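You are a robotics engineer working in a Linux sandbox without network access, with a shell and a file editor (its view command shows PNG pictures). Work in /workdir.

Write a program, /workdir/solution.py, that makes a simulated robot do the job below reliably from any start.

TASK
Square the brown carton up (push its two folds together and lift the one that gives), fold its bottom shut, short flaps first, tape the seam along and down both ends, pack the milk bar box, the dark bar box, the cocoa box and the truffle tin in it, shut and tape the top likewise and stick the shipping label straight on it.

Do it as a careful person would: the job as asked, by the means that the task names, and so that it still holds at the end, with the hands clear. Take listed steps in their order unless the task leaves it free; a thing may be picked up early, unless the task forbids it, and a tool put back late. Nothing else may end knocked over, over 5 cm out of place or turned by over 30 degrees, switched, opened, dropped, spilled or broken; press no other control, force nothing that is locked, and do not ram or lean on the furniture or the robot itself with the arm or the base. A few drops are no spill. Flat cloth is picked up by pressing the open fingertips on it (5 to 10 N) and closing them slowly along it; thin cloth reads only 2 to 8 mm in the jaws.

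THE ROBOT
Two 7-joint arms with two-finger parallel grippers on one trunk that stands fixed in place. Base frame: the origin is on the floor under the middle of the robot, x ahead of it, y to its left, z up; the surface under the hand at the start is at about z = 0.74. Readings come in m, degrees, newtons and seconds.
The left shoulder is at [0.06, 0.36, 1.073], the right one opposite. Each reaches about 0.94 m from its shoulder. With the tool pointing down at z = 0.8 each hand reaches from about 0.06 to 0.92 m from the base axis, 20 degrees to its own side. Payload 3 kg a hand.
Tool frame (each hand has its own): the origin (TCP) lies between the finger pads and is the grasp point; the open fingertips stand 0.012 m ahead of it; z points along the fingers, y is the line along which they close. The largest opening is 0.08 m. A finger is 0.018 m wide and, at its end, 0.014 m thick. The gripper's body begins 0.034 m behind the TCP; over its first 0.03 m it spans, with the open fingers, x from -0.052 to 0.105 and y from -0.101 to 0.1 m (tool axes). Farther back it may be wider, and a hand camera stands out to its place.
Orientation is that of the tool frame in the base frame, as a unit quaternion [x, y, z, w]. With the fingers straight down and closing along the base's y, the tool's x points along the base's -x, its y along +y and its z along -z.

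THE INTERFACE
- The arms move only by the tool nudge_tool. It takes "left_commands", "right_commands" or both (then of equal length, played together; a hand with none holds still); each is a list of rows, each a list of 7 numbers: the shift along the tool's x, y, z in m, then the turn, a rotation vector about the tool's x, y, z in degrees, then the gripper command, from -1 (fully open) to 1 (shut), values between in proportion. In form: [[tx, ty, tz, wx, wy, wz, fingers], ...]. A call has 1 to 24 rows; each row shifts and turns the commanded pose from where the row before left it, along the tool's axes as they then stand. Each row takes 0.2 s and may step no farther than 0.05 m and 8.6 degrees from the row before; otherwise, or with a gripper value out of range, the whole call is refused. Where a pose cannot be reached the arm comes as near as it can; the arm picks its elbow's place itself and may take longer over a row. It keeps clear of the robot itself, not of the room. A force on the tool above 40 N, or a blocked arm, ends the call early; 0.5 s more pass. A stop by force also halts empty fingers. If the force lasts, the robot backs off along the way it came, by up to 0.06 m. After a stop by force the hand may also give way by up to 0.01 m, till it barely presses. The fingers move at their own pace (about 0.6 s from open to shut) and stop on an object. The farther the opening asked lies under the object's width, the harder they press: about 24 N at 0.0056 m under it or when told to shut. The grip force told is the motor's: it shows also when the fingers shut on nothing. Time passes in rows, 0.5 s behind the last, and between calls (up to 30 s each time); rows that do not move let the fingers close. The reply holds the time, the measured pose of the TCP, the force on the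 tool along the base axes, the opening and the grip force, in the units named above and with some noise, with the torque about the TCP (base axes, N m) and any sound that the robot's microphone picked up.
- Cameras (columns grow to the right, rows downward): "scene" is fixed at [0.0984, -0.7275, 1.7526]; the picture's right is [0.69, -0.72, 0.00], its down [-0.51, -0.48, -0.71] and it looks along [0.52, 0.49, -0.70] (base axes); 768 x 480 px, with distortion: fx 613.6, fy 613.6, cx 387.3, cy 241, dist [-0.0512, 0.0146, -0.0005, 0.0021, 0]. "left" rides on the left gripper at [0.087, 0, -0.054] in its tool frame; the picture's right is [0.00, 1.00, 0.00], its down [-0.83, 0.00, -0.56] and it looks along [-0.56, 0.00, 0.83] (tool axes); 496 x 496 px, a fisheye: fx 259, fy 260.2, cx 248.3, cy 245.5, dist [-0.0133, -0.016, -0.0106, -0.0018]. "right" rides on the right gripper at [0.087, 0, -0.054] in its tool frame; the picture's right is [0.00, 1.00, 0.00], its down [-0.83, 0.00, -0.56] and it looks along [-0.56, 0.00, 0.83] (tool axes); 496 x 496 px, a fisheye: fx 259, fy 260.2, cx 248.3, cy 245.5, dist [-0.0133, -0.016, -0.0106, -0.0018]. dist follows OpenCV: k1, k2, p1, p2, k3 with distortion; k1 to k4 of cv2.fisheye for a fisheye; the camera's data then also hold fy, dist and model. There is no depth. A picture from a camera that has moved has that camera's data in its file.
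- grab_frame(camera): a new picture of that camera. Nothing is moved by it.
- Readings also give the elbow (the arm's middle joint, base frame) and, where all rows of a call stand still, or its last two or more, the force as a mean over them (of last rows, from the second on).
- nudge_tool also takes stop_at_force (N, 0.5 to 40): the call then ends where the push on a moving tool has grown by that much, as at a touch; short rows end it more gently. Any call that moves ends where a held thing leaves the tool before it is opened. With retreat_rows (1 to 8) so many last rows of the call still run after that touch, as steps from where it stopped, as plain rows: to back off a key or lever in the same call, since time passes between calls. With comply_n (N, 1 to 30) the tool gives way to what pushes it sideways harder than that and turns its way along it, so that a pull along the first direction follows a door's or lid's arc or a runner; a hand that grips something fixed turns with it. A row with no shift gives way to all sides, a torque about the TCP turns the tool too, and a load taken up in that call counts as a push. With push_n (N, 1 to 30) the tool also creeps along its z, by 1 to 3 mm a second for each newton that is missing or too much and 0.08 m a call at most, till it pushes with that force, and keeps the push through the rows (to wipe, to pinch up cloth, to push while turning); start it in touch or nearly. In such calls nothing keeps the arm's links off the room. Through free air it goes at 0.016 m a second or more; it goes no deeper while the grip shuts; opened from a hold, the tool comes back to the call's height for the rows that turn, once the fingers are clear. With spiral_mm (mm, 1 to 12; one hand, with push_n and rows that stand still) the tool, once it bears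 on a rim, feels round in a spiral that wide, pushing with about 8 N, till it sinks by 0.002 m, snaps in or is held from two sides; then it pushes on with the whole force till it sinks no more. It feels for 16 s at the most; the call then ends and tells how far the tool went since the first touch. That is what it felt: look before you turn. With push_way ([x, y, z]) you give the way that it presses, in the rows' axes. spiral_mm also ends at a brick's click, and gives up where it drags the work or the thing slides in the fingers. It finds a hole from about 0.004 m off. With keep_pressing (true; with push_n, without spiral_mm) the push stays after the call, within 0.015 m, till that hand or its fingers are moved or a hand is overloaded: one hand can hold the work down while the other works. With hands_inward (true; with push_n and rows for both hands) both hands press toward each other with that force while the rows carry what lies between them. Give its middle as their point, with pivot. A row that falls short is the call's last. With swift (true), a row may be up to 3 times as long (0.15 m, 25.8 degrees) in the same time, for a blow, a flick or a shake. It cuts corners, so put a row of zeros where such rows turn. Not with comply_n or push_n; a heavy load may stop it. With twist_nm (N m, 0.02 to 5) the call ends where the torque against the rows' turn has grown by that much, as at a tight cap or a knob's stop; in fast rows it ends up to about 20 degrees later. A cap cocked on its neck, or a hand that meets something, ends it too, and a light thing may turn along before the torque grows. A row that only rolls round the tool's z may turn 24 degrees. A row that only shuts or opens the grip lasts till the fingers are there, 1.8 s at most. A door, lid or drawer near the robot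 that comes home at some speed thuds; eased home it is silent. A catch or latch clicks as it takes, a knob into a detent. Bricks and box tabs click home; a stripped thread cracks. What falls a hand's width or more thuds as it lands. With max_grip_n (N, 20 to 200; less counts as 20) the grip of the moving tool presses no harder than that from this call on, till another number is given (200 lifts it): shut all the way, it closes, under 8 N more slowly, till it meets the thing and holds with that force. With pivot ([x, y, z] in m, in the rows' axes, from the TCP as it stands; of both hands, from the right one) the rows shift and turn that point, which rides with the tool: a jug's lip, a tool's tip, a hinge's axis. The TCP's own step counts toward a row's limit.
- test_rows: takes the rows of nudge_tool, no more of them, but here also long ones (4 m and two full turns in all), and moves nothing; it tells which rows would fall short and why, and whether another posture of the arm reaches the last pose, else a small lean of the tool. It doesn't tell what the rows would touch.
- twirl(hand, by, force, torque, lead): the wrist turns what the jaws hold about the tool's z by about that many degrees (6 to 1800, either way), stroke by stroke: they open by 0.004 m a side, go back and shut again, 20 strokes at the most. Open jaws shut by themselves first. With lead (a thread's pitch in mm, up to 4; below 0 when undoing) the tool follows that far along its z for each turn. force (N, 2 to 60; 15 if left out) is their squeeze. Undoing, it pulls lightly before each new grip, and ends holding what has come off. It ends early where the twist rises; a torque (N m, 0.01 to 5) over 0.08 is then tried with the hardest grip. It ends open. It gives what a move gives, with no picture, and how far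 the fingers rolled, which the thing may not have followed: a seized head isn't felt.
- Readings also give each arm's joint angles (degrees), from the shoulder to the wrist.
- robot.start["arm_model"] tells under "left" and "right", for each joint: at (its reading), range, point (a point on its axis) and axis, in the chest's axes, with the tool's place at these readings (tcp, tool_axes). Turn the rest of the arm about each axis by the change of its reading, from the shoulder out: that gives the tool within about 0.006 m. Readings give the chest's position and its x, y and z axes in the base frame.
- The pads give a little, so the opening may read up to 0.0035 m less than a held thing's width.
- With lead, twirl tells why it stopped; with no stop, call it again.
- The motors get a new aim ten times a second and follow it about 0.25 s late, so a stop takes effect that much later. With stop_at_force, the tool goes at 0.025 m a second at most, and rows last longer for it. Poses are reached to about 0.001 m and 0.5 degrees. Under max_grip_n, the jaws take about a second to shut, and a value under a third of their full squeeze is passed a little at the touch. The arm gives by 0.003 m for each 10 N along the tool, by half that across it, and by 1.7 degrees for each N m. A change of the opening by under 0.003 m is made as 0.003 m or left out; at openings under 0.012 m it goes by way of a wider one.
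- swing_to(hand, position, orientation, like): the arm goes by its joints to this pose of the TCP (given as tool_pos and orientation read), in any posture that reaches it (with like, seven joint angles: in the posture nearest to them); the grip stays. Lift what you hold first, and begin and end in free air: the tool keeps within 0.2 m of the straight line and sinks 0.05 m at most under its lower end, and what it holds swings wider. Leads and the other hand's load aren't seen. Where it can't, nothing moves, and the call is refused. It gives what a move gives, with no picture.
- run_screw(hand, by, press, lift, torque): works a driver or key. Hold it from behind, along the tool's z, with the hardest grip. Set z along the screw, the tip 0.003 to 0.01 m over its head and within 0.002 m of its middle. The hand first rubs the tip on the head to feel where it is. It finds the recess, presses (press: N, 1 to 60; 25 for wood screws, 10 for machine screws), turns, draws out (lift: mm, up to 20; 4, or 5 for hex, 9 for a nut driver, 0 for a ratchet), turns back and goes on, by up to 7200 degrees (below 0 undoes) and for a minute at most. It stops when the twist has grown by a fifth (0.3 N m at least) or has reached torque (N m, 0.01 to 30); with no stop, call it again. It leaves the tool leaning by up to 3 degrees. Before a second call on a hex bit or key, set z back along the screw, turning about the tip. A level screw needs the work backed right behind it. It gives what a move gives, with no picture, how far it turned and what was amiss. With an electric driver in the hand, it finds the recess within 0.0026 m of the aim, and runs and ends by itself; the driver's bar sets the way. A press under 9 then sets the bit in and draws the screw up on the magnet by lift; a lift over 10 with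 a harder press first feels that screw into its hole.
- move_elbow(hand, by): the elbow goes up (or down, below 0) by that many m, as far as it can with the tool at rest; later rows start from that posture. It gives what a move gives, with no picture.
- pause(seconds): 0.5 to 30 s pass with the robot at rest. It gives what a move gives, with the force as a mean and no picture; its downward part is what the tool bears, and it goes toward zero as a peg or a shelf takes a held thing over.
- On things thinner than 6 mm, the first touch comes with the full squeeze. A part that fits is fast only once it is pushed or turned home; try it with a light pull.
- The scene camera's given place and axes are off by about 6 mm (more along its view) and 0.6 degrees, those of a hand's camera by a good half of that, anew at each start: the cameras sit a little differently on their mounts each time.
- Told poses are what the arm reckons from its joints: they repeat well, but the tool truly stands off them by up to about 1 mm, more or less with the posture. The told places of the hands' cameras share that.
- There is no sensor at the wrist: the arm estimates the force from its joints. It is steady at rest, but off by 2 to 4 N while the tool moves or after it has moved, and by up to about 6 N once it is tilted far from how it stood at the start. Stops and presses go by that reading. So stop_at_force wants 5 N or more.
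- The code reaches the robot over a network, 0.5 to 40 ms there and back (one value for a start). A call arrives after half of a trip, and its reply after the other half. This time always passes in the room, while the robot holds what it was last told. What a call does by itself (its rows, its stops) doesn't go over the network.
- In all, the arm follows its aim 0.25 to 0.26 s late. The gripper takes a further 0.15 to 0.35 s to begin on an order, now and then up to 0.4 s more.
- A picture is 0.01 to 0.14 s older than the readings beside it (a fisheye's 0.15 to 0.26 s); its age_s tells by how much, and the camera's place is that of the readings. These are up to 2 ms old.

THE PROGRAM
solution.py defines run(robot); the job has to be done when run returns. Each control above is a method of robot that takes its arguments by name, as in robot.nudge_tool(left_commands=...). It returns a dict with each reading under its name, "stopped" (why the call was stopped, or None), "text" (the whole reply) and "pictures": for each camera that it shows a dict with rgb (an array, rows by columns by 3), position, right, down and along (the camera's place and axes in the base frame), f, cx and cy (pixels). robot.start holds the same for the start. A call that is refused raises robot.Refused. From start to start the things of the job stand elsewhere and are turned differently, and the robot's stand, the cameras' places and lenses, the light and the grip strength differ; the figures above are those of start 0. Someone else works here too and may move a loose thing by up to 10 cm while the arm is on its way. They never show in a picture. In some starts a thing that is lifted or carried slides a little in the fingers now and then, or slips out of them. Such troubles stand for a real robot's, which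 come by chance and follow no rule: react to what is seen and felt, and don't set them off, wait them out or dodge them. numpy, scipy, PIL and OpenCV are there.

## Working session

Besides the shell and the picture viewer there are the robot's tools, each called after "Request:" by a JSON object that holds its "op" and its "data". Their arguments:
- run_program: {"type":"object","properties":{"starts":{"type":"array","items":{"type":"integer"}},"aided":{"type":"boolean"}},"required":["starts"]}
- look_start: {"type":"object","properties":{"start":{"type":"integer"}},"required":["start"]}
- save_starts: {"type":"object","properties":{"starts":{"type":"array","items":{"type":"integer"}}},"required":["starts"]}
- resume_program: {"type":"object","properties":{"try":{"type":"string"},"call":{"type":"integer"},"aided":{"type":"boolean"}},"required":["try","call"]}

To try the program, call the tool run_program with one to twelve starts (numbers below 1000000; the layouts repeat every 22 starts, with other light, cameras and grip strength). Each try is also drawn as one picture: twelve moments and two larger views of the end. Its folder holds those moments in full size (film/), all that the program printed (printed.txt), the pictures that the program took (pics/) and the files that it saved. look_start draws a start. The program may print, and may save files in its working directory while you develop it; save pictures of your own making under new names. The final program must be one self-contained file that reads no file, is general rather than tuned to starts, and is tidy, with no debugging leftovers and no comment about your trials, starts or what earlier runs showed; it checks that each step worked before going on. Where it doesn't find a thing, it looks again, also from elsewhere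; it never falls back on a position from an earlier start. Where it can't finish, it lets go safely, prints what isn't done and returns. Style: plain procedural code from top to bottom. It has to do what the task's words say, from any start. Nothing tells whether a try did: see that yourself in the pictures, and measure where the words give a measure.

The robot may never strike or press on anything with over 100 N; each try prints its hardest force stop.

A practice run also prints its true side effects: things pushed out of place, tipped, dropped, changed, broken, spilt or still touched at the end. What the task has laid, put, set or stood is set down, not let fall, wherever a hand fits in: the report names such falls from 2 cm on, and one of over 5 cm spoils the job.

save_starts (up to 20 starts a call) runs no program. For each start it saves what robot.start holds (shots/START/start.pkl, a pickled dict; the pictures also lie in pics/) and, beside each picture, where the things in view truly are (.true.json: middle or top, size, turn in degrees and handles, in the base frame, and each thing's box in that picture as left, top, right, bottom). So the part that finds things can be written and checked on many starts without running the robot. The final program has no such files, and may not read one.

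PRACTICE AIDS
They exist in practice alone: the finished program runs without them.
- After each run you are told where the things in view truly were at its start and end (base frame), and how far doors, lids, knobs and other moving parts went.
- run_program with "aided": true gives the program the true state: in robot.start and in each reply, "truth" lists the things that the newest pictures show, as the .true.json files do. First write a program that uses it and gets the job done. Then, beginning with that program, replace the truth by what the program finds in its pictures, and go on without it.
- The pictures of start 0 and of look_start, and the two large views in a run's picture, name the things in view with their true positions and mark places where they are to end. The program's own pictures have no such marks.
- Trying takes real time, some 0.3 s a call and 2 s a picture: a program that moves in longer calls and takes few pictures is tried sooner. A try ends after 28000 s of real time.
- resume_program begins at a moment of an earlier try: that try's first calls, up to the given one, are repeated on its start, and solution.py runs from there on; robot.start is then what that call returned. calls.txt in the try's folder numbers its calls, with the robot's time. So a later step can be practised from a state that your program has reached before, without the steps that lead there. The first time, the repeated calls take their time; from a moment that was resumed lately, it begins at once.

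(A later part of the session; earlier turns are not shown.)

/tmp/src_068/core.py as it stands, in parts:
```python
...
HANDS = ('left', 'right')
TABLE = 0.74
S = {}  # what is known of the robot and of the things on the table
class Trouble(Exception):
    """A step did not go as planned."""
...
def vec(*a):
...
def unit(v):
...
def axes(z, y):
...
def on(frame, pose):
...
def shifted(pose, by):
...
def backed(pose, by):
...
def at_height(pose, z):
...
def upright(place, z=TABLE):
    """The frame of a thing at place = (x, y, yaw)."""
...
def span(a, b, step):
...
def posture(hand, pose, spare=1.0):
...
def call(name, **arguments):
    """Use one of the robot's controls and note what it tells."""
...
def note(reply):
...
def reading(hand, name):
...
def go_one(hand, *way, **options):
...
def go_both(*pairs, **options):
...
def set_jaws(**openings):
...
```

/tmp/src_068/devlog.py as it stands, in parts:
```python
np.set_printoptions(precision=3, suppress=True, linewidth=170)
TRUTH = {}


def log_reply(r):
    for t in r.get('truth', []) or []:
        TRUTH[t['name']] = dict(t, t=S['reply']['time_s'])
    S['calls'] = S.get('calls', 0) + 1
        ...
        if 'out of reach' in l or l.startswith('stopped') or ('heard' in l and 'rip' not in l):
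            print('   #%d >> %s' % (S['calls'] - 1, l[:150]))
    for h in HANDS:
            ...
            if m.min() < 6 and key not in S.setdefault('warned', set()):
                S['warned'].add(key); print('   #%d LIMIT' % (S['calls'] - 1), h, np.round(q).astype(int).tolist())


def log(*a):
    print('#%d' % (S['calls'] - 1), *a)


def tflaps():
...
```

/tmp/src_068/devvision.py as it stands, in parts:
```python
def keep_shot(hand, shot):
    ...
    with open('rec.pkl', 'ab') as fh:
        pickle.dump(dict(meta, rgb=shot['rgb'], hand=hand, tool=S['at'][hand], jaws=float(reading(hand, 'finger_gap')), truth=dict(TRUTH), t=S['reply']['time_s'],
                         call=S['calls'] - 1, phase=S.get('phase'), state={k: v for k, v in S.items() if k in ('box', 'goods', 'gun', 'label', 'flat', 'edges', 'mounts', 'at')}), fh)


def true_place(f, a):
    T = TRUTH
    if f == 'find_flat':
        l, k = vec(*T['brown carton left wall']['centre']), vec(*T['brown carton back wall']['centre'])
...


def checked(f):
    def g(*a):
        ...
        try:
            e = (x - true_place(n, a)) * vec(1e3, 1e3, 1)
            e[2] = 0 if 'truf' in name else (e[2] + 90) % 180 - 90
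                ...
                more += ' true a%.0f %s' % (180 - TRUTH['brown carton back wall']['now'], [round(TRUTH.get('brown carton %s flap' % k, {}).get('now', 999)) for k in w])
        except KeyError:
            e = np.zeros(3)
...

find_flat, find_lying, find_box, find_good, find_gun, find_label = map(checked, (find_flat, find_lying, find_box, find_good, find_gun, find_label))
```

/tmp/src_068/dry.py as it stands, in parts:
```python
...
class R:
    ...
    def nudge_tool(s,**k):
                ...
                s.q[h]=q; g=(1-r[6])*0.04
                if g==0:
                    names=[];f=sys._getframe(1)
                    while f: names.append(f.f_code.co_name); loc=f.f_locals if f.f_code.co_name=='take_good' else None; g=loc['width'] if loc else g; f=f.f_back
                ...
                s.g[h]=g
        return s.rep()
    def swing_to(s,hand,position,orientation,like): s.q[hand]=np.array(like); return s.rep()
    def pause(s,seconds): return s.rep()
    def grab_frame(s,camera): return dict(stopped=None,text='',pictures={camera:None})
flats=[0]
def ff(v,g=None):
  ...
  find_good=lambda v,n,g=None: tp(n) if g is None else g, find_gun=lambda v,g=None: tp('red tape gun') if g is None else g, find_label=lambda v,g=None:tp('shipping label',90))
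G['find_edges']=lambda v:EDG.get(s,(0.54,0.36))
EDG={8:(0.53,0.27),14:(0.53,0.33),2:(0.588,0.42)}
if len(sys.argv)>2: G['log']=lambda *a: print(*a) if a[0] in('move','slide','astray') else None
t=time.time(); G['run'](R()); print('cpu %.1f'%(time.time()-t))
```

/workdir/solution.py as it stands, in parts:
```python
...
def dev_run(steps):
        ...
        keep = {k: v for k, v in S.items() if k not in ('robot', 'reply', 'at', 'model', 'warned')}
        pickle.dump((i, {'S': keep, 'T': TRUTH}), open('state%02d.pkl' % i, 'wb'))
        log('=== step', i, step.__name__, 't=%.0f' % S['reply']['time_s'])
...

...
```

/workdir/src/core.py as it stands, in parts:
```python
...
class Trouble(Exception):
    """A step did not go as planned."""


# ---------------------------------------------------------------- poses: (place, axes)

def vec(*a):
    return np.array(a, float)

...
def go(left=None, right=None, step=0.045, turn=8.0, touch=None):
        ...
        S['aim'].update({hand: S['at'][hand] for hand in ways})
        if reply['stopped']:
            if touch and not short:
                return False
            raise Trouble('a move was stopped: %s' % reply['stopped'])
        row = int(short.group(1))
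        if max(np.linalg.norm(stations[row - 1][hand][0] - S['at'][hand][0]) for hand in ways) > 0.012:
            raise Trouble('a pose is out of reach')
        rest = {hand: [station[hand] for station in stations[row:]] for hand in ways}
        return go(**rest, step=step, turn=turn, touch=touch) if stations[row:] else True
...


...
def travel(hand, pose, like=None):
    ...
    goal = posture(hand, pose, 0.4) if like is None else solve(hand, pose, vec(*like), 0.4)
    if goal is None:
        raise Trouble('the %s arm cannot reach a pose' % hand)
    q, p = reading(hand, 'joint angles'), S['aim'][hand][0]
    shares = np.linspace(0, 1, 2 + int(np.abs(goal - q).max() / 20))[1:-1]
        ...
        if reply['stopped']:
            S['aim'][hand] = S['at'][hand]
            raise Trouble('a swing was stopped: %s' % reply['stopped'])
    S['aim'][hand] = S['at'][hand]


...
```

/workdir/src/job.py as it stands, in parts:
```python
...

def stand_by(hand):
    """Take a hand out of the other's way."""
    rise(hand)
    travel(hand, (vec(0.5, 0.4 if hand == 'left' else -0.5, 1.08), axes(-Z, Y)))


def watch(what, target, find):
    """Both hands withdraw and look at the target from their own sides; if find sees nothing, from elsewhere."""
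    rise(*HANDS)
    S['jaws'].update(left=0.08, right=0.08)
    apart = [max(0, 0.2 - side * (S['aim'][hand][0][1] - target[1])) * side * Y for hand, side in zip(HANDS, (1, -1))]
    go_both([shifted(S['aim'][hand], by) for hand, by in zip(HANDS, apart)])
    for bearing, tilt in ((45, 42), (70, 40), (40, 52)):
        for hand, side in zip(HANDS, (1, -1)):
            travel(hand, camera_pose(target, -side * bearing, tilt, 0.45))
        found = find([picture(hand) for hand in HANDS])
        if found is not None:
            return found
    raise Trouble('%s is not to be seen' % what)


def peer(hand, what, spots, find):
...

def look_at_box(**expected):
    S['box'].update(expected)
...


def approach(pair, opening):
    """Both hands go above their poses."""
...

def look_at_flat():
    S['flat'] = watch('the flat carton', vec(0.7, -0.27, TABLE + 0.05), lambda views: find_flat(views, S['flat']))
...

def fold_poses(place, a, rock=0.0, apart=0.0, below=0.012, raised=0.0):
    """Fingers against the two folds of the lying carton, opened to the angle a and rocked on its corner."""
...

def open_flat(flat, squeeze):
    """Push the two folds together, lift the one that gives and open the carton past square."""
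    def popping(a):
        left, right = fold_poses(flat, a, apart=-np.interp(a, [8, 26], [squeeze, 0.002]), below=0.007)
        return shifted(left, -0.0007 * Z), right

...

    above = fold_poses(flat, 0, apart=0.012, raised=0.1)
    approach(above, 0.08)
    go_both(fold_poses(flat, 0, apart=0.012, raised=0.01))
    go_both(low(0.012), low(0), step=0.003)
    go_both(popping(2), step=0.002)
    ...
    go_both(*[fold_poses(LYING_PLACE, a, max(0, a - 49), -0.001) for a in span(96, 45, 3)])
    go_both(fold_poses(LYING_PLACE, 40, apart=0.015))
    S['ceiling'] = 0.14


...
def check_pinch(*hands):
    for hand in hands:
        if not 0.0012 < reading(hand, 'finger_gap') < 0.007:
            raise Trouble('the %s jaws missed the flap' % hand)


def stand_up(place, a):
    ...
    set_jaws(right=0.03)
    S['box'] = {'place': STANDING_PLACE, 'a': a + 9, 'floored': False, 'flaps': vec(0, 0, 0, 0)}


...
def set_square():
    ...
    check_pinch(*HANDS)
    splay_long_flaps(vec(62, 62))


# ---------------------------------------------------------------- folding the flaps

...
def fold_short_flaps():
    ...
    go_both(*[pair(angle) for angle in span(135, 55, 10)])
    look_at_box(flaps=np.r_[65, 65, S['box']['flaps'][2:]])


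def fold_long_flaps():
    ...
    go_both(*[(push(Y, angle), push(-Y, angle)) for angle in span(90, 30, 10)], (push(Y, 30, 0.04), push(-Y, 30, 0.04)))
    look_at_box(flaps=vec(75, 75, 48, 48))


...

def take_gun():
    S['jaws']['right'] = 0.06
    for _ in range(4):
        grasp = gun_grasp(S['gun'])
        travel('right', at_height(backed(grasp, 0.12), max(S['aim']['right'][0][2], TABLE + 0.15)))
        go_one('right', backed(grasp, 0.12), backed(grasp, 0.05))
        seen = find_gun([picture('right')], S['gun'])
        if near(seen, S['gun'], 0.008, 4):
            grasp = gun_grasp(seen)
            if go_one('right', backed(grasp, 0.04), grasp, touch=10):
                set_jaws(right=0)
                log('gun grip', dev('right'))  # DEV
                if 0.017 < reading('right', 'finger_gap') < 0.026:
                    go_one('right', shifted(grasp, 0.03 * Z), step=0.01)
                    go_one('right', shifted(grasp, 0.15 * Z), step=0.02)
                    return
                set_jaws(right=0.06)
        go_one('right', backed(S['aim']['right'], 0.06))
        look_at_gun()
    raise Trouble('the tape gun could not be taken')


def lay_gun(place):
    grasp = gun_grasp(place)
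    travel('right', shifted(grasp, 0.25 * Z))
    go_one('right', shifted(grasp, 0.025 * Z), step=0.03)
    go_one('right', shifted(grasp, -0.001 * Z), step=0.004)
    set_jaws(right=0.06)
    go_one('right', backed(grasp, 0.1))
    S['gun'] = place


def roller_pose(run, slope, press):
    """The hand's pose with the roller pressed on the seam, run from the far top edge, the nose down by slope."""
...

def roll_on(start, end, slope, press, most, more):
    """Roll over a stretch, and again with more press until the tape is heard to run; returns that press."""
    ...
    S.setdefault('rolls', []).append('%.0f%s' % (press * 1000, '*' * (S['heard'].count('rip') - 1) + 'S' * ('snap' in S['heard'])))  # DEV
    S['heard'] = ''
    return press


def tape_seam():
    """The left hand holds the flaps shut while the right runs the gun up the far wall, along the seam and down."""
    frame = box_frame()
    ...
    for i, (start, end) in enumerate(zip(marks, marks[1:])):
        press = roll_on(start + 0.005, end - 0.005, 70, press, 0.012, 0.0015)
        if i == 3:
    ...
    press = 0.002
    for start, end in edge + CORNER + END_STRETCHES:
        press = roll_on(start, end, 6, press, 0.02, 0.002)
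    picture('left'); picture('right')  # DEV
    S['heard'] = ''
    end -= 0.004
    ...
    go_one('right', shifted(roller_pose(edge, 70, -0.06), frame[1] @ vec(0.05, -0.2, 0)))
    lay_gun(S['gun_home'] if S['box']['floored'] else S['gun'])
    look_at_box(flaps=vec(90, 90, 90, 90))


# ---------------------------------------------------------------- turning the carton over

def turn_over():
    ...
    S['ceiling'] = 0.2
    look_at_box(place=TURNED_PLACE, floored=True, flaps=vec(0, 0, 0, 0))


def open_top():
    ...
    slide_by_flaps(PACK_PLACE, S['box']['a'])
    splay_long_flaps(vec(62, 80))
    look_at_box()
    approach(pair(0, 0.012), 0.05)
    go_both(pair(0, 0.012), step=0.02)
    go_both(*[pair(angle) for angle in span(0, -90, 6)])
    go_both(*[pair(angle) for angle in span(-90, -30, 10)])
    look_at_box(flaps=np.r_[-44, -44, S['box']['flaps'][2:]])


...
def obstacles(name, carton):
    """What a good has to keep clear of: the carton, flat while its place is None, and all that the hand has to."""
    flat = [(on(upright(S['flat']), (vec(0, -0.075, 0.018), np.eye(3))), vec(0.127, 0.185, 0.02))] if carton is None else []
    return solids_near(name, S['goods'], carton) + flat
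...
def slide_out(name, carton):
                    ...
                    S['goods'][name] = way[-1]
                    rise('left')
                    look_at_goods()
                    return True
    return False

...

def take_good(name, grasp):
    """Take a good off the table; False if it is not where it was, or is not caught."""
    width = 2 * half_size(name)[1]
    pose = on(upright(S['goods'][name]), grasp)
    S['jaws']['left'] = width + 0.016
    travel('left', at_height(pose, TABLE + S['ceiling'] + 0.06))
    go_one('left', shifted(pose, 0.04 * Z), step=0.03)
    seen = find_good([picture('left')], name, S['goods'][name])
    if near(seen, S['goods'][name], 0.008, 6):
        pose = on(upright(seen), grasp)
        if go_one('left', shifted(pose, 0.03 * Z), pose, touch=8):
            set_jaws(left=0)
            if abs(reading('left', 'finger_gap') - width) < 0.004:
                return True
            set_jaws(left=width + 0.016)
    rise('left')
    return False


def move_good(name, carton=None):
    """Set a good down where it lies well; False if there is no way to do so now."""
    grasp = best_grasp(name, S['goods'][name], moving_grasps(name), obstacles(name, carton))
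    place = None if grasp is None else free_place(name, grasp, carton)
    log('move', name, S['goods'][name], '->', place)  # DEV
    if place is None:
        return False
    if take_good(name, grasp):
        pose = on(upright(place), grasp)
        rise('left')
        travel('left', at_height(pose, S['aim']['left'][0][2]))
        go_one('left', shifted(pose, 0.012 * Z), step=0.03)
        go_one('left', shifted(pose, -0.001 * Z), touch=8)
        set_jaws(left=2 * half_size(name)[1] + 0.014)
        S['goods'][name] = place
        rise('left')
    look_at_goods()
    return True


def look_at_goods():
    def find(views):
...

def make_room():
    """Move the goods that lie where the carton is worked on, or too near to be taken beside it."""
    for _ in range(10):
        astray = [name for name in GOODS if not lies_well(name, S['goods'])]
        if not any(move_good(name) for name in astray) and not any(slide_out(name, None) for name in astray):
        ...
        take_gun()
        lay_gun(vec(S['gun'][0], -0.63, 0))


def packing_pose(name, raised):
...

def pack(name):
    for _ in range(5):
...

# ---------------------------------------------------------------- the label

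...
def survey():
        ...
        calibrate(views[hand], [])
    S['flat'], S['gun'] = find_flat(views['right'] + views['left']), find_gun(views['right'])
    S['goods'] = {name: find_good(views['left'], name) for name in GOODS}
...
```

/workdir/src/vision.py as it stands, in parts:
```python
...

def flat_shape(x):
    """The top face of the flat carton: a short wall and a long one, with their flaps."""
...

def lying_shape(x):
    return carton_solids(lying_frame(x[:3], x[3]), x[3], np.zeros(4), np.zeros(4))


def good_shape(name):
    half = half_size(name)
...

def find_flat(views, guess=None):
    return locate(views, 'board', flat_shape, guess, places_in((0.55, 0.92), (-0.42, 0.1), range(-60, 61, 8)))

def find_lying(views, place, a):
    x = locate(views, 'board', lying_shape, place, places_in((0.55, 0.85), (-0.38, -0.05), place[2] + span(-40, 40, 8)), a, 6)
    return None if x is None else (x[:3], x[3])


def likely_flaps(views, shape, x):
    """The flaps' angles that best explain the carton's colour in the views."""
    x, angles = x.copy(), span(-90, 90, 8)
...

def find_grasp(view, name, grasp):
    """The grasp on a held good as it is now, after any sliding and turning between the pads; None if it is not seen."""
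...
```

```bash
cd /workdir; cat /tmp/t5.py; cat > /tmp/t22.py <<'EOF'
exec(open('/workdir/dev/vt.py').read())
import itertools
def tp(T,n):
    if n=='flat':
        l, k = vec(*T['brown carton left wall']['centre']), vec(*T['brown carton back wall']['centre'])
        d = unit((l - k)[:2]); return vec(*(k[:2] + d * 0.1499), math.degrees(math.atan2(-d[0], d[1])))
    return vec(*T[n]['centre'][:2],T[n]['yaw'])
old=flat_shape
for run in ('068_start8','068_start0','068_start2','068_start14'):
    R=recs(run)
    for mode in (0,1):
        flat_shape=old if mode==0 else (lambda x: lying_shape(np.r_[x,1.5]))
        reset(); S.pop('goods',None)
        views={h:[] for h in HANDS}
        for h in ('right','left'):
            views[h]=[V(r) for r in R[:8] if r['hand']==h]; calibrate(views[h],[])
        t=time.time()
        f,g=find_flat(views['right']+views['left']),find_gun(views['right'])
        goods={n:find_good(views['left'],n) for n in GOODS}
        calibrate(views['right'],[('board',flat_shape,f),('red',gun_shape,g)])
        calibrate(views['left'],[('board',flat_shape,f)]+[(GOOD_TINTS[n],good_shape(n),goods[n]) for n in GOODS])
        t=time.time()-t
        E={}
        for i,r in enumerate(R[8:],8):
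            st=r['state']; T=r['truth']; v=V(r)
            if r['hand']=='left' and r['phase'] in (0,1,10,11,12,13) and i+1<len(R) and R[i+1]['hand']!='right' and r['jaws']>0.06:
                for n in st['goods']:
                    if st['goods'][n] is None: continue
                    x=find_good([v],n,st['goods'][n])
                    if x is not None and S['support']>0.7: E.setdefault('goods',[]).append((x-tp(T,n))[:2]*1e3)
            if r['hand']=='right' and r['phase'] in (7,17) and 0.05<r['jaws']<0.07:
                x=find_gun([v],st['gun'])
                if x is not None: E.setdefault('gun',[]).append((x-tp(T,'red tape gun'))[:2]*1e3)
            if r['hand']=='right' and R[i-1]['hand']=='left' and r['jaws']>0.078 and r['phase'] in(3,4,5,6,7,9,10,14,15,16) and 'box' in st:
                b=find_box([V(R[i-1]),v],st['box'])
                tt,k=T['brown carton'],T['brown carton back wall']
                if b: E.setdefault('box',[]).append((b['place'][:2]-((vec(*tt['centre'])+vec(*k['centre']))/2)[:2])*1e3)
        print(run,mode,'%.1fs'%t,{k:(np.mean(e,0).round(1),np.linalg.norm(e,axis=1).max().round(1)) for k,e in E.items()})
EOF
python3 /tmp/t22.py
```

```text
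exec(open('/workdir/dev/vt.py').read())
log=lambda *a:print(*a)
K=vec(1e3,1e3,1)
def err(x,t,name=''):
    if x is None: return 'None'
    e=(x-t)*K; e[2]=0 if 'tin' in name else (e[2]+90)%180-90
    return '%4.1f %4.1f %4.1f q%.2f'%(*e,S['support'])
ims=[]
for run in sys.argv[1:]:
    R=recs(run); reset(); print('==',run); t=time.time()
    views={h:[V(v) for v in R[0]['args'][0][h]] for h in HANDS}
    for h in HANDS:
        calibrate(views[h],[])
        th=[('board',flat_shape,find_flat(views[h]))]+([(GOOD_TINTS[n],good_shape(n),find_good(views[h],n)) for n in GOODS] if h=='left' else [('red',gun_shape,find_gun(views[h]))])
        calibrate(views[h],[x for x in th if x[2] is not None])
    print('%.1fs'%(time.time()-t)); e=find_edges(views['left']); print('edges',e)
    o=[]
    for r in R[2:]:
        f=r['f']; name=r['args'][1] if f=='find_good' else f[5:]
        if f=='find_flat': x=find_flat(views['left']+views['right'])
        elif f=='find_gun': x=find_gun(views['right'])
        elif f=='find_label': x=find_label(views['left']); lab=r['result']
        else: x=find_good(views['left'],name)
        o.append(name[:5]+' '+err(x,r['result'],name))
    print(' | '.join(o))
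    v=views['left'][2]; im=np.clip(v['rgb']*120,0,255).astype(np.uint8)[:,:,::-1].copy()
    for P in (grid([e[0]],span(-.3,e[1],.02),[TABLE]),grid(span(e[0],1,.02),[e[1]],[TABLE])): cv2.polylines(im,[project(v,P).astype(np.int32)],False,(0,0,255))
    ims+=[cv2.resize(im,(372,372),interpolation=cv2.INTER_AREA),cv2.resize(show(v,label_shape(.815)(lab),'white'),(372,372))]
out(ims,4)
068_start8 0 2.1s {'goods': (array([-0.7,  2.3]), np.float64(4.8)), 'box': (array([0.3, 1.3]), np.float64(2.6)), 'gun': (array([ 0.8, -1.2]), np.float64(1.6))}
068_start8 1 2.3s {'goods': (array([-0.7,  1.9]), np.float64(5.2)), 'box': (array([0. , 1.2]), np.float64(2.3)), 'gun': (array([ 0.8, -1.2]), np.float64(1.6))}
068_start0 0 2.0s {'goods': (array([ 2.5, -0.8]), np.float64(25.6)), 'box': (array([0.2, 0.2]), np.float64(1.2)), 'gun': (array([ 0.5, -1.7]), np.float64(2.1))}
068_start0 1 2.3s {'goods': (array([ 2.4, -0.7]), np.float64(25.7)), 'box': (array([0.2, 0.4]), np.float64(1.3)), 'gun': (array([ 0.5, -1.7]), np.float64(2.1))}
068_start2 0 2.1s {'box': (array([-1.2,  0.5]), np.float64(2.4)), 'gun': (array([ 1.2, -0.2]), np.float64(1.3)), 'goods': (array([-0.5, -2.8]), np.float64(34.4))}
068_start2 1 2.7s {'box': (array([-1.1,  0.4]), np.float64(2.4)), 'gun': (array([ 1.2, -0.2]), np.float64(1.3)), 'goods': (array([-0.4, -2.9]), np.float64(34.3))}
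068_start14 0 2.1s {'goods': (array([0.3, 0.7]), np.float64(2.2))}
068_start14 1 2.5s {'goods': (array([0.3, 0.4]), np.float64(2.0))}
```

```bash
cd /workdir; cat > /tmp/ed1.py <<'EOF'
import re
def sub(path, old, new, count=1):
    s=open(path).read()
    assert s.count(old)>=1, (path, old[:60])
    assert count!=1 or s.count(old)==1, ('multi', path, old[:60])
    open(path,'w').write(s.replace(old,new))
def between(path, start, end, new):
    s=open(path).read()
    i=s.index(start); j=s.index(end,i) if end else len(s)
    open(path,'w').write(s[:i]+new+s[j:])
C,V,J=('/workdir/src/%s.py'%n for n in ('core','vision','job'))
EOF
cat > /tmp/e.py <<'EOF'
exec(open('/tmp/ed1.py').read())
sub(C,'''    """A step did not go as planned."""
''','''    """A step did not go as planned."""


def expect(condition, complaint):
    if not condition:
        raise Trouble(complaint)
''')
sub(C,'''            if touch and not short:
                return False
            raise Trouble('a move was stopped: %s' % reply['stopped'])
        row = int(short.group(1))
        if max(np.linalg.norm(stations[row - 1][hand][0] - S['at'][hand][0]) for hand in ways) > 0.012:
            raise Trouble('a pose is out of reach')
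''','''            expect(touch and 'as was asked' in reply['stopped'], 'a move was stopped: %s' % reply['stopped'])
            return False
        row = int(short.group(1))
        expect(all(np.linalg.norm(stations[row - 1][hand][0] - S['at'][hand][0]) < 0.012 for hand in ways), 'a pose is out of reach')
''')
sub(C,'''    if goal is None:
        raise Trouble('the %s arm cannot reach a pose' % hand)
''','''    expect(goal is not None, 'the %s arm cannot reach a pose' % hand)
''')
sub(C,'''        if reply['stopped']:
            S['aim'][hand] = S['at'][hand]
            raise Trouble('a swing was stopped: %s' % reply['stopped'])
    S['aim'][hand] = S['at'][hand]
''','''        S['aim'][hand] = S['at'][hand]
        expect(not reply['stopped'], 'a swing was stopped: %s' % reply['stopped'])
    S['aim'][hand] = S['at'][hand]
''')
between(V,'def flat_shape','def good_shape','''def lying_shape(x):
    return carton_solids(lying_frame(x[:3], x[3]), x[3], np.zeros(4), np.zeros(4))


''')
between(V,'def find_flat','def likely_flaps','''def find_lying(views, place, a):
    """The place of the carton that lies on a wall, and the angle to which it is opened."""
    x = locate(views, 'board', lying_shape, place, places_in((0.55, 0.92), (-0.42, 0.1), span(-60, 68, 8)), a, 6)
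    return None if x is None else (x[:3], x[3])


''')
sub(V,'''def find_grasp(''','''def find_stuck_label(views, guess):
    places = places_in(guess[0] + vec(-0.09, 0.09), guess[1] + vec(-0.09, 0.09), range(-90, 90, 10))
    return locate(views, 'white', label_shape(TABLE + 0.105), guess, places)


def share_inside(view, name):
    """The share of the carton's inside that shows a good's colour."""
    points = grid(span(-0.1, 0.1, 0.005), span(-0.065, 0.065, 0.005), [0.0])
    return share([view], GOOD_TINTS[name], placed(box_frame(), points))


def find_grasp(''')

between(J,'def stand_by','def watch','''def stand_by(hand):
    """Take a hand out of the other's way."""
    rise(hand)
    travel(hand, (vec(0.5, 0.4 if hand == 'left' else -0.5, 1.08), axes(-Z, Y)))


def holds(hand, width):
    return abs(reading(hand, 'finger_gap') - width) < 0.004


def set_down(hand, pose):
    """Carry what a hand holds to above the pose, lower it onto the table and let go of it."""
    travel(hand, at_height(pose, max(pose[0][2] + 0.2, min(S['aim'][hand][0][2], TABLE + S['ceiling'] + 0.06))))
    go_one(hand, shifted(pose, 0.025 * Z), step=0.03)
    go_one(hand, shifted(pose, -0.001 * Z), touch=8)
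    set_jaws(**{hand: min(0.08, reading(hand, 'finger_gap') + 0.016)})
    del S['loads'][hand]
    go_one(hand, backed(S['aim'][hand], 0.01), shifted(backed(S['aim'][hand], 0.01), 0.09 * Z))


''')
between(J,'def look_at_box','def approach','''def look_at_carton(**expected):
    """Find the carton anew: on its side, as long as it has not been seen standing, else on its end."""
    def find(views):
        lying = S['lying'] and find_lying(views, *S['lying'])
        box = S['box'] if lying else find_box(views, S['box'])
        return box and (lying, box)

    S['box'].update(expected)
    middle = vec(0.69, -0.25) if S['lying'] else S['box']['place'][:2]
    S['lying'], S['box'] = watch('the carton', vec(*middle, TABLE + min(S['ceiling'] / 2, 0.126 - 0.06 * S['box']['floored'])), find)


''')
between(J,'def look_at_flat','def fold_poses','''def slide_flat(start, goal):
    """Drag the flat carton under the right hand's fingertips; it turns only as long as it slides, so to and fro."""
    def press(place, height):
        return on(upright(place), (vec(0, -0.075, 0.012 + height), axes(-Z, -X)))

    stand_by('left')
    travel('right', press(start, 0.12))
    go_one('right', press(start, 0.03))
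    if not go_one('right', press(start, 0.004), touch=6):
        height = S['at']['right'][0][2] - TABLE - 0.012 - 0.003
        shares = span(0, 1, 4 / max(abs(goal[2] - start[2]), 1))[1:-1]
        way = [start + (goal - start) * k + 0.012 * (-1) ** i * X for i, k in enumerate(shares)]
        go_one('right', *[press(place, height) for place in [start, *way, goal]], step=0.01, turn=2)
        log('drag', dev('right'), '%.4f' % height)  # DEV
        S['lying'] = goal, S['lying'][1]


''')
sub(J,'''def open_flat(flat, squeeze):
    """Push the two folds together, lift the one that gives and open the carton past square."""
    def popping(a):
        left, right = fold_poses(flat, a, apart=-np.interp(a, [8, 26], [squeeze, 0.002]), below=0.007)
''','''def open_flat(flat):
    """Push the two folds together, lift the one that gives and open the carton past square."""
    def popping(a):
        left, right = fold_poses(flat, a, apart=-np.interp(a, [8, 26], [0.0165, 0.002]), below=0.007)
''')
sub(J,'''    above = fold_poses(flat, 0, apart=0.012, raised=0.1)
    approach(above, 0.08)
    go_both(fold_poses(flat, 0, apart=0.012, raised=0.01))
''','''    approach(fold_poses(flat, 0, apart=0.012, raised=0.1), 0.08)
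    go_both(fold_poses(flat, 0, apart=0.012, raised=0.035))
    seen = find_lying([picture(hand) for hand in HANDS], *S['lying'])
    expect(seen and near(seen[0], flat, 0.01, 3), 'the flat carton is not where it was')
    go_both(fold_poses(flat, 0, apart=0.012, raised=0.01), step=0.01)
''')
sub(J,'''    go_both(fold_poses(LYING_PLACE, 40, apart=0.015))
    S['ceiling'] = 0.14
''','''    go_both(fold_poses(LYING_PLACE, 40, apart=0.015))
    S['ceiling'], S['lying'] = 0.14, (LYING_PLACE, 41)
''')
sub(J,'''        if not 0.0012 < reading(hand, 'finger_gap') < 0.007:
            raise Trouble('the %s jaws missed the flap' % hand)
''','''        expect(0.0012 < reading(hand, 'finger_gap') < 0.007, 'the %s jaws do not hold the flap' % hand)
''')
sub(J,'''    S['box'] = {'place': STANDING_PLACE, 'a': a + 9, 'floored': False, 'flaps': vec(0, 0, 0, 0)}
''','''    S['box']['a'] = a + 9


def erect():
    """Bring the flat carton to where both hands reach its folds, open it and stand it up."""
    for _ in range(8):
        if not S['lying']:
            return
        place, a = S['lying']
        goal = vec(*FLAT_PLACE[:2], np.clip(place[2], 0, 12))
        if a > 25:
            stand_up(place, a)
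        elif near(place, goal, 0.014, 8):
            open_flat(place)
        else:
            slide_flat(place, goal)
        look_at_carton()
    raise Trouble('the carton does not come to stand')
''')
sub(J,'''    splay_long_flaps(vec(62, 62))
''','''    splay_long_flaps(vec(62, 62))
    look_at_carton()
    expect(abs(S['box']['a'] - 90) < 7, 'the carton is not square')
''')
sub(J,'''    look_at_box(flaps=np.r_[65, 65, S['box']['flaps'][2:]])
''','''    look_at_carton(flaps=np.r_[65, 65, S['box']['flaps'][2:]])
    expect(S['box']['flaps'][:2].min() > 50, 'a short flap stands up')
''')
sub(J,'''    look_at_box(flaps=vec(75, 75, 48, 48))
''','''    look_at_carton(flaps=vec(85, 85, 48, 48))
    expect(S['box']['flaps'][2:].min() > 33, 'a long flap stands up')
''')
between(J,'def take_gun','def roller_pose','''def take_gun():
    S['jaws']['right'] = 0.06
    for _ in range(4):
        grasp = gun_grasp(S['gun'])
        travel('right', at_height(backed(grasp, 0.12), max(S['aim']['right'][0][2], TABLE + 0.15)))
        go_one('right', backed(grasp, 0.12), backed(grasp, 0.05))
        seen = find_gun([picture('right')], S['gun'])
        if near(seen, S['gun'], 0.008, 4):
            grasp = gun_grasp(seen)
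            if go_one('right', backed(grasp, 0.04), grasp, touch=10):
                set_jaws(right=0)
                log('gun grip', dev('right'))  # DEV
                if holds('right', 0.0215):
                    S['gun'], S['loads']['right'] = seen, grasp
                    S.setdefault('gun_home', seen)
                    go_one('right', shifted(grasp, 0.03 * Z), step=0.01)
                    go_one('right', shifted(grasp, 0.15 * Z), step=0.02)
                    expect(holds('right', 0.0215), 'the tape gun has slipped')
                    return
                set_jaws(right=0.06)
        go_one('right', backed(S['aim']['right'], 0.06))
        look_at_gun()
    raise Trouble('the tape gun could not be taken')


def lay_gun(place):
    set_down('right', gun_grasp(place))
    S['gun'] = place
    look_at_gun()
    expect(near(S['gun'], place, 0.03, 20), 'the tape gun does not lie where it should')


''')
between(J,'def roll_on','def tape_seam','''def roll_on(stretch, start, end, slope, press, most, more):
    """Roll over a stretch, and again with more press until its tape is heard to run; returns the press to go on with."""
    for trial in np.arange(press, most + 1e-4, more):
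        S['heard'] = ''
        go_one('right', roller_pose(start, slope, trial), roller_pose(end, slope, trial), step=0.004)
        if 'rip' in S['heard'] or stretch in S['taped']:
            S.setdefault('rolls', []).append('%.0f%s' % (trial * 1000, '*' * (S['heard'].count('rip') - 1) + 'S' * ('snap' in S['heard'])))  # DEV
            S['taped'].add(stretch)
            return trial
    S.setdefault('rolls', []).append('-')  # DEV
    return press


''')
sub(J,'''    S['heard'] = ''
    picture('right'); log('gun off', (TRUTH['red tape gun']['centre'] - on(S['at']['right'], (-GUN_GRASP[1].T @ GUN_GRASP[0], np.eye(3)))[0]) * 1e3)  # DEV
    press = 0.006
    for start, end in reversed(END_STRETCHES):
        press = roll_on(-end, -start, 78, press, 0.03, 0.003)
''','''    gun_off()  # DEV
    press = 0.006
    for i, (start, end) in enumerate(reversed(END_STRETCHES)):
        press = roll_on(i, -end, -start, 78, press, 0.024, 0.003)
''')
sub(J,"press = roll_on(start + 0.005, end - 0.005, 70, press, 0.012, 0.0015)","press = roll_on(3 + i, start + 0.005, end - 0.005, 70, press, 0.0115, 0.0015)")
sub(J,'''    for start, end in edge + CORNER + END_STRETCHES:
        press = roll_on(start, end, 6, press, 0.02, 0.002)
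    picture('left'); picture('right')  # DEV
''','''    for i, (start, end) in enumerate(edge + CORNER + END_STRETCHES):
        press = roll_on(15 + i, start, end, 6, press, 0.016, 0.002)
    gun_off()  # DEV
''')
sub(J,'''    lay_gun(S['gun_home'] if S['box']['floored'] else S['gun'])
    look_at_box(flaps=vec(90, 90, 90, 90))
''','''    lay_gun(S['gun_home'] if S['box']['floored'] else S['gun'])
    look_at_carton(flaps=vec(90, 90, 90, 90))
    expect(len(S['taped']) == 18 and S['box']['flaps'][2:].min() > 75, 'the tape does not hold all along')
    S['taped'] = set()
''')
sub(J,'''    look_at_box(place=TURNED_PLACE, floored=True, flaps=vec(0, 0, 0, 0))
''','''    look_at_carton(place=TURNED_PLACE, floored=True, flaps=vec(0, 0, 0, 0))
    expect(near(S['box']['place'], TURNED_PLACE, 0.035, 9), 'the carton has not come along')
''')
sub(J,'''    splay_long_flaps(vec(62, 80))
    look_at_box()
''','''    splay_long_flaps(vec(62, 80))
    look_at_carton()
''')
sub(J,'''    look_at_box(flaps=np.r_[-44, -44, S['box']['flaps'][2:]])
''','''    look_at_carton(flaps=np.r_[-44, -44, S['box']['flaps'][2:]])
    expect(S['box']['flaps'].max() < -18, 'a top flap is in the way')
''')
sub(J,"on(upright(S['flat']), (vec","on(upright(S['lying'][0]), (vec")
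sub(J,'''                    rise('left')
                    look_at_goods()
                    return True
''','''                    look_at_goods(name)
                    return True
''')
between(J,'def take_good','def make_room','''def take_good(name, grasp):
    """Lift a good off the table; False if it is not where it was, or is not caught."""
    width = 2 * half_size(name)[1]
    pose = on(upright(S['goods'][name]), grasp)
    S['jaws']['left'] = width + 0.016
    travel('left', at_height(pose, TABLE + S['ceiling'] + 0.06))
    go_one('left', shifted(pose, 0.04 * Z), step=0.03)
    seen = find_good([picture('left')], name, S['goods'][name])
    if near(seen, S['goods'][name], 0.008, 6):
        pose = on(upright(seen), grasp)
        if go_one('left', shifted(pose, 0.03 * Z), pose, touch=8):
            set_jaws(left=0)
            if holds('left', width):
                S['loads']['left'] = pose
                rise('left')
                expect(holds('left', width), 'the %s has slipped' % name)
                return True
            set_jaws(left=width + 0.016)
    log('missed', name, dev('left'))  # DEV
    return False


def move_good(name, carton=None):
    """Set a good down where it lies well; False if there is no way to do so now."""
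    grasp = best_grasp(name, S['goods'][name], moving_grasps(name), obstacles(name, carton))
    place = None if grasp is None else free_place(name, grasp, carton)
    log('move', name, S['goods'][name], '->', place)  # DEV
    if place is None:
        return False
    if take_good(name, grasp):
        S['goods'][name] = place
        set_down('left', on(upright(place), grasp))
    look_at_goods(name)
    return True


def look_at_goods(*needed):
    """Find the goods on the table anew, from more than one place if the needed ones do not show at once."""
    def find(views):
        for name in unseen[:]:
            place = find_good(views, name, S['goods'][name])
            if place is not None:
                S['goods'][name] = place
                unseen.remove(name)
        return None if set(needed) & set(unseen) else True

    unseen = list(S['goods'])
    peer('left', ' or '.join('the ' + name for name in needed), [(0.71, 0.12), (0.73, 0.28), (0.8, 0.02), (0.62, 0.05)], find)


''')
sub(J,'''    for _ in range(10):
        astray''','''    look_at_goods(*GOODS)
    for _ in range(8):
        astray''')
sub(J,'''        lay_gun(vec(S['gun'][0], -0.63, 0))
''','''        lay_gun(vec(S['gun'][0], -0.63, 0))
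    look_at_carton()
''')
between(J,'def pack(name)','# ---------------------------------------------------------------- the label','''def stow(name):
    """Lower the good that the left hand holds into the carton."""
    above = at_height(packing_pose(name, 0.15), TABLE + 0.235)
    travel('left', (vec(0.62, 0.1, TABLE + 0.3), above[1]))
    go_one('left', above)
    find_grasp(picture('left'), name, grasp_on(*PACKING[name][:3])); held_off(name)  # DEV
    expect(holds('left', 2 * half_size(name)[1]), 'the %s has slipped' % name)
    go_one('left', packing_pose(name, 0.06), step=0.02)
    ok = go_one('left', packing_pose(name, 0.04), packing_pose(name, 0.01), packing_pose(name, -0.001), touch=7)
    high = S['at']['left'][0][2] - packing_pose(name, 0)[0][2]
    picture('left'); log('placed', name, ok, '%.1f' % (high * 1e3), dev('left'), TRUTH[name]['centre'], TRUTH[name]['tilt']); held_off(name)  # DEV
    expect(high < 0.014, 'the %s does not go down' % name)
    set_jaws(left=2 * half_size(name)[1] + 0.01)
    go_one('left', packing_pose(name, 0.04), packing_pose(name, 0.06), above, step=0.03)
    del S['loads']['left']


def lies_inside(name):
    travel('left', camera_pose(box_frame()[0], -60, 12, 0.34))
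    view = picture('left')
    log('inside', name, ['%.3f' % share_inside(view, other) for other in GOODS], TRUTH[name]['centre'], TRUTH[name]['tilt'])  # DEV
    return share_inside(view, name) > 0.03


def pack(name):
    for _ in range(6):
        if name in S['lifted'] and lies_inside(name):
            del S['goods'][name]
            look_at_carton()
            return
        look_at_goods(name)
        carton = S['box']['place']
        grasp = best_grasp(name, S['goods'][name], packing_grasps(name), solids_near(name, S['goods'], carton))
        if grasp is None:
            expect(move_good(name, carton) or slide_out(name, carton), 'the %s lies where it cannot be taken' % name)
        elif take_good(name, grasp):
            S['lifted'].add(name)
            stow(name)
    raise Trouble('the %s could not be packed' % name)


''')
sub(J,'''    look_at_box()
    log(TRUTH['shipping label']['centre'], TRUTH['shipping label']['yaw'], TRUTH['shipping label']['foot_top_z'])  # DEV
''','''    place = vec(*frame[0][:2], S['box']['place'][2])
    seen = watch('the label on the carton', frame[0], lambda views: find_stuck_label(views, place))
    log('label', seen - place, 'q%.2f' % S['support'], TRUTH['shipping label']['centre'], TRUTH['shipping label']['yaw'], TRUTH['shipping label']['foot_top_z'])  # DEV
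    expect(near(seen, place, 0.02, 8), 'the label is not straight')
''')
between(J,"    S['flat'], S['gun'] = find_flat",None,'''    lying, S['gun'] = find_lying(views['right'] + views['left'], None, 2), find_gun(views['right'])
    S['goods'] = {name: find_good(views['left'], name) for name in GOODS}
    flat = 'board', lambda x: lying_shape(np.r_[x, 1.5]), lying and lying[0]
    calibrate(views['right'], [flat, ('red', gun_shape, S['gun'])])
    calibrate(views['left'], [flat] + [(GOOD_TINTS[name], good_shape(name), S['goods'][name]) for name in GOODS])
    S['lying'], S['edges'], S['label'] = lying or S['lying'], find_edges(views['left']), find_label(views['left'])
    if lying is None:
        look_at_carton()
    if S['gun'] is None:
        look_at_gun()
    if S['label'] is None:
        look_at_label()


def bring_back():
    pinch_long_flaps()
    slide_by_flaps(SHUT_PLACE, S['box']['a'], -S['box']['flaps'][2:])
    release_flaps()
    look_at_carton()
    expect(near(S['box']['place'], SHUT_PLACE, 0.015, 6), 'the carton has not come along')


def let_go():
    """After a mishap: take both hands clear of the work, and set down what they still carry."""
    for hand in HANDS:
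        pose = S['aim'][hand]
        if hand in S['loads']:
            go_one(hand, shifted(pose, 0.06 * Z), step=0.02)
        elif pose[0][2] < TABLE + S['ceiling'] + 0.03:
            set_jaws(**{hand: S['jaws'][hand] or 0.04})
            go_one(hand, backed(pose, 0.03), step=0.02)
    rise(*HANDS)
    for hand, pose in list(S['loads'].items()):
        if reading(hand, 'finger_gap') > 0.01:
            stand_by('left' if hand == 'right' else 'right')
            go_one(hand, shifted(S['aim'][hand], (pose[0][1] - S['aim'][hand][0][1]) * 0.6 * Y))
            set_down(hand, pose)
    S['loads'] = {}


def attempt(step, *arguments):
    """Do a step; where it goes wrong, let go, look at the carton anew and try again."""
    for last in (False, False, False, True):
        try:
            return step(*arguments)
        except Trouble as trouble:
            print('%s: %s' % (step.__name__, trouble))
            dev_trouble()  # DEV
            let_go()
            expect(not last, trouble)
            look_at_carton()


def run(robot):
    S.update(robot=robot, chest=vec(*robot.start['chest position']), at={}, heard='', jaws=dict(left=0.08, right=0.08), loads={},
             mounts={hand: (np.zeros(3), np.eye(3)) for hand in HANDS}, ceiling=0.08, taped=set(), lifted=set(), lying=(None, 2),
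             box={'place': STANDING_PLACE, 'a': 50, 'floored': False, 'flaps': np.zeros(4)})
    robot.start.setdefault('arm_model', MODEL)  # DEV
    S['model'] = {hand: {key: np.array(value) for key, value in robot.start['arm_model'][hand].items()} for hand in HANDS}
    note(robot.start)
    S['aim'] = dict(S['at'])
    job = [('finding the things', survey), ('making room', make_room),
           ('opening the carton', erect), ('squaring it up', set_square),
           ('folding the short bottom flaps', fold_short_flaps), ('folding the long bottom flaps', fold_long_flaps),
           ('taping the bottom', tape_seam), ('turning the carton over', turn_over), ('opening its top', open_top),
           *[('packing the ' + name, pack, name) for name in GOODS],
           ('folding the short top flaps', fold_short_flaps), ('sliding the carton back', bring_back),
           ('folding the long top flaps', fold_long_flaps), ('taping the top', tape_seam), ('sticking the label on', stick_label)]
    for i, (_, *step) in enumerate(job):
        if not dev_step(i, job): continue  # DEV
        try:
            attempt(*step)
        except Trouble as trouble:
            print('Stopped, since %s. Not done: %s.' % (trouble, ', '.join(what for what, *_ in job[i:])))
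            return
    dev_step(len(job), job)  # DEV
    print('The carton is packed, taped and labelled.')
''')
EOF
python3 /tmp/e.py
cat > src/devrun.py <<'EOF'


def dev_step(i, job):
    import pickle
    if RESUME and i == 0:
        S['first'], state = pickle.loads(RESUME)
        first = S['first']; S.update(state['S']); TRUTH.update(state['T']); S['first'] = first
    if i < S.get('first', 0) or i > LAST:
        return False
    S['phase'] = i
    keep = {k: v for k, v in S.items() if k not in ('robot', 'reply', 'at', 'model', 'warned')}
    pickle.dump((i, {'S': keep, 'T': TRUTH}), open('state%02d.pkl' % i, 'wb'))
    log('=== step', i, job[i][0] if i < len(job) else 'end', 't=%.0f' % S['reply']['time_s'])
    return i < LAST


def dev_trouble():
    import traceback
    log('TROUBLE', ' < '.join('%s:%d' % (f.name, f.lineno) for f in traceback.extract_tb(__import__('sys').exc_info()[2])[::-1]), __import__('sys').exc_info()[1])
    log(dev('left'), reading('left', 'joint angles').astype(int), dev('right'), reading('right', 'joint angles').astype(int))
    if TRUTH:
        call('grab_frame', camera='scene')
        log(tflaps(), {n[:5]: (t['centre'], t.get('yaw'), t.get('tilt')) for n, t in TRUTH.items() if n in GOODS + ('red tape gun', 'brown carton')})


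def gun_off():
    if TRUTH:
        picture('right')
        t = TRUTH['red tape gun']; p, R = on(S['at']['right'], (-GUN_GRASP[1].T @ GUN_GRASP[0], GUN_GRASP[1].T))
        log('gun off', (R.T @ (t['centre'] - p) * 1e3).round(1), 'g%.1f' % (reading('right', 'finger_gap') * 1e3))


def held_off(name):
    if TRUTH:
        g = grasp_on(*PACKING[name][:3]); p, R = on(S['at']['left'], (g[1].T @ (half_size(name)[2] * Z - g[0]), g[1].T))
        log('held off', (R.T @ (TRUTH[name]['centre'] - p) * 1e3).round(1), 'tilt %.0f true %.0f' % (math.degrees(math.acos(R[2, 2])), TRUTH[name]['tilt']))
EOF
python3 - <<'EOF'
exec(open('/tmp/ed1.py').read())
L='/workdir/src/devlog.py'; D='/workdir/src/devvision.py'
sub(L,"TRUTH = {}\n","""

class Truth(dict):
    def __missing__(self, key):
        return dict(centre=[0, 0, 0], yaw=0, tilt=0, foot_top_z=0, now=0)


TRUTH = Truth()
""")
sub(L,"            print('   #%d >> %s' % (S['calls'] - 1, l[:150]))","            if 'as was asked' not in l: log('>>', l[:170])")
sub(L,"print('   #%d LIMIT' % (S['calls'] - 1), h,","log('LIMIT', h,")
sub(L,"    print('#%d' % (S['calls'] - 1), *a)","    with open('log.txt', 'a') as fh:\n        print('#%d' % (S['calls'] - 1), *a, file=fh)")
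sub(L,"        TRUTH[t['name']] = dict(t, t=S['reply']['time_s'])","""        old = TRUTH.get(t['name'])
        if old and t['name'] in GOODS + ('red tape gun', 'brown carton', 'label feeder') and not S['loads'] and np.linalg.norm(vec(*t['centre']) - old['centre']) > 0.012 and abs(t['centre'][2] - old['centre'][2]) < 0.003:
            log('MOVED', t['name'], old['centre'], old.get('yaw'), t['centre'], t.get('yaw'))
        TRUTH[t['name']] = dict(t, t=S['reply']['time_s'])""")
sub('/workdir/src/devrun.py',"'T': TRUTH}","'T': dict(TRUTH)}")
sub(D,"    if f == 'find_flat':","    if f == 'find_lying' and a[2] < 20:")
sub(D,"('box', 'goods', 'gun', 'label', 'flat', 'edges', 'mounts', 'at')","('box', 'goods', 'gun', 'label', 'lying', 'edges', 'mounts', 'at')")
sub(D,"find_flat, find_lying, find_box, find_good, find_gun, find_label = map(checked, (find_flat, find_lying,","find_lying, find_box, find_good, find_gun, find_label = map(checked, (find_lying,")
sub(D,"        except KeyError:","        except (KeyError, ValueError):")
sub(D,"            e = (x - true_place(n, a)) * vec(1e3, 1e3, 1)","            e = (x - true_place(n, a)) * vec(1e3, 1e3, 1) if TRUTH else np.zeros(3)")
sub(D,"        pickle.dump(dict(meta, rgb=shot['rgb'],","        pickle.dump(dict(meta, rgb=shot['rgb'],")
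R='/workdir/src/dry.py'
between(R,"flats=[0]","G['find_edges']","""def fl(v,p,a):
    if p is None:
        t=T['brown carton']; return np.array([*t['centre'][:2],t['yaw']+90]),2
    return None if G['S']['ceiling']==0.26 else (p,a)
tp=lambda n,d=0:np.array([*T[n]['centre'][:2],T[n]['yaw']+d])
G.update(find_lying=fl,find_box=lambda v,g:g,picture=lambda h:None,calibrate=lambda *a:None,find_grasp=lambda v,n,g:g,share_inside=lambda *a:1,find_stuck_label=lambda v,g:g,gun_off=lambda:0,held_off=lambda n:0,
  find_good=lambda v,n,g=None: tp(n) if g is None else g, find_gun=lambda v,g=None: tp('red tape gun') if g is None else g, find_label=lambda v,g=None:tp('shipping label',90))
G['S']['support']=1
""")
sub(R,"if len(sys.argv)>2: G['log']=lambda *a: print(*a) if a[0] in('move','slide','astray') else None","G['log']=lambda *a: print(*a) if a[0] in('move','slide','astray','TROUBLE','LIMIT') or len(sys.argv)>2 else None")
sub(R,"        return s.rep()\n    def swing_to","        return dict(s.rep(),stopped='as was asked') if k.get('stop_at_force')==6 else s.rep()\n    def swing_to")
sub(R,"                if g==0:\n","                if g==0 and getattr(s,'shut',{}).get(h): g=s.g[h]\n                s.shut=dict(getattr(s,'shut',{}),**{h:r[6]==1})\n                if g==0:\n")
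EOF
python3 src/mk.py vision && for s in 8 14; do python3 src/dry.py $s 2>&1 | cut -c1-200 | tail -30; done
```

```text
move cocoa box [   0.691    0.033 -112.   ] -> [  0.691   0.133 -82.   ]
move truffle tin [  0.793  -0.021 -18.   ] -> [  0.86    0.181 -18.   ]
astray []
LIMIT right [-5, -14, 29, 170, 145, 73, -66]
pack: the left arm cannot reach a pose
TROUBLE expect:23 < travel:217 < lies_inside:1430 < pack:1438 < attempt:1564 the left arm cannot reach a pose
pack: the left arm cannot reach a pose
TROUBLE expect:23 < travel:217 < lies_inside:1430 < pack:1438 < attempt:1564 the left arm cannot reach a pose
pack: the left arm cannot reach a pose
TROUBLE expect:23 < travel:217 < lies_inside:1430 < pack:1438 < attempt:1564 the left arm cannot reach a pose
pack: the left arm cannot reach a pose
TROUBLE expect:23 < travel:217 < lies_inside:1430 < pack:1438 < attempt:1564 the left arm cannot reach a pose
Stopped, since the left arm cannot reach a pose. Not done: packing the milk bar box, packing the dark bar box, packing the cocoa box, packing the truffle tin, folding the short top flaps, sliding the 
cpu 1.7
move milk bar box [  0.676  -0.032 -86.   ] -> [  0.594   0.083 -56.   ]
move dark bar box [ 0.762  0.002 98.   ] -> None
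move cocoa box [ 0.817  0.198 51.   ] -> [ 0.812  0.198 21.   ]
move dark bar box [ 0.762  0.002 98.   ] -> None
slide dark bar box [ 0.762  0.002 98.   ] -> [ 0.754  0.046 98.   ]
move dark bar box [ 0.754  0.046 98.   ] -> [  0.763   0.06  158.   ]
astray []
LIMIT right [-5, -14, 29, 170, 145, 73, -66]
LIMIT left [-55, 20, 79, 135, -10, 17, -208]
pack: the left arm cannot reach a pose
TROUBLE expect:23 < travel:217 < lies_inside:1430 < pack:1438 < attempt:1564 the left arm cannot reach a pose
pack: the left arm cannot reach a pose
TROUBLE expect:23 < travel:217 < lies_inside:1430 < pack:1438 < attempt:1564 the left arm cannot reach a pose
pack: the left arm cannot reach a pose
TROUBLE expect:23 < travel:217 < lies_inside:1430 < pack:1438 < attempt:1564 the left arm cannot reach a pose
pack: the left arm cannot reach a pose
TROUBLE expect:23 < travel:217 < lies_inside:1430 < pack:1438 < attempt:1564 the left arm cannot reach a pose
Stopped, since the left arm cannot reach a pose. Not done: packing the milk bar box, packing the dark bar box, packing the cocoa box, packing the truffle tin, folding the short top flaps, sliding the 
cpu 2.6
```

```bash
cd /workdir; cat > /tmp/t23.py <<'EOF'
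exec(open('/workdir/dev/vt.py').read())
st=pickle.load(open('/workdir/shots/11/start.pkl','rb'))
S['model']={h:{k:np.array(v) for k,v in st['arm_model'][h].items()} for h in HANDS}; S['chest']=vec(*st['chest position'])
S['box']=dict(place=PACK_PLACE,floored=True)
for b in (-90,-60,-35,0,30,55):
    for t in (12,20):
        p=camera_pose(box_frame()[0],b,t,0.34); q=posture('left',p)
        print(b,t,p[0],None if q is None else q.round())
a=at_height(packing_pose('cocoa box',0.15),TABLE+.235); print(a[0],posture('left',a)); print(a[0]+a[1]@vec(.087,0,-.054), a[1]@vec(-.56,0,.83))
EOF
python3 /tmp/t23.py
```

```text
-90 12 [ 0.64  -0.153  1.042] None
-90 20 [ 0.64  -0.118  1.038] None
-60 12 [ 0.635 -0.154  1.042] None
-60 20 [ 0.618 -0.124  1.038] None
-35 12 [ 0.632 -0.157  1.042] None
-35 20 [ 0.603 -0.137  1.038] None
0 12 [ 0.63  -0.163  1.042] None
0 20 [ 0.595 -0.163  1.038] None
30 12 [ 0.631 -0.168  1.042] None
30 20 [ 0.601 -0.185  1.038] [40. 55.  4. 38. 10. 91. 72.]
55 12 [ 0.634 -0.171  1.042] [34. 50.  7. 49. 17. 80. 91.]
55 20 [ 0.614 -0.2    1.038] [40. 53.  4. 44. 11. 82. 96.]
[ 0.648 -0.148  0.975] [28.428 48.322 10.144 63.754 23.33  67.36  80.115]
[ 0.616 -0.186  1.064] [ 0.093  0.041 -0.996]
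```

```bash
cd /workdir; sed -i "s/travel('left', camera_pose(box_frame()\[0\], -60, 12, 0.34))/travel('left', camera_pose(box_frame()[0], 40, 20, 0.31))/" src/job.py; python3 src/mk.py vision && for s in 8 2 5; do python3 src/dry.py $s 2>&1 | cut -c1-200 | tail -30; done
```

```text
move cocoa box [   0.691    0.033 -112.   ] -> [  0.691   0.133 -82.   ]
move truffle tin [  0.793  -0.021 -18.   ] -> [  0.86    0.181 -18.   ]
astray []
LIMIT right [-5, -14, 29, 170, 145, 73, -66]
The carton is packed, taped and labelled.
cpu 2.8
astray []
LIMIT right [-5, -14, 29, 170, 145, 73, -66]
LIMIT left [-33, 33, 47, 108, -11, 20, -208]
The carton is packed, taped and labelled.
cpu 2.4
move dark bar box [  0.715  -0.069 175.   ] -> None
slide dark bar box [  0.715  -0.069 175.   ] -> [  0.737  -0.03  175.   ]
move dark bar box [  0.737  -0.03  175.   ] -> [  0.86    0.225 175.   ]
astray []
LIMIT right [-5, -14, 29, 170, 145, 73, -66]
The carton is packed, taped and labelled.
cpu 3.6
```

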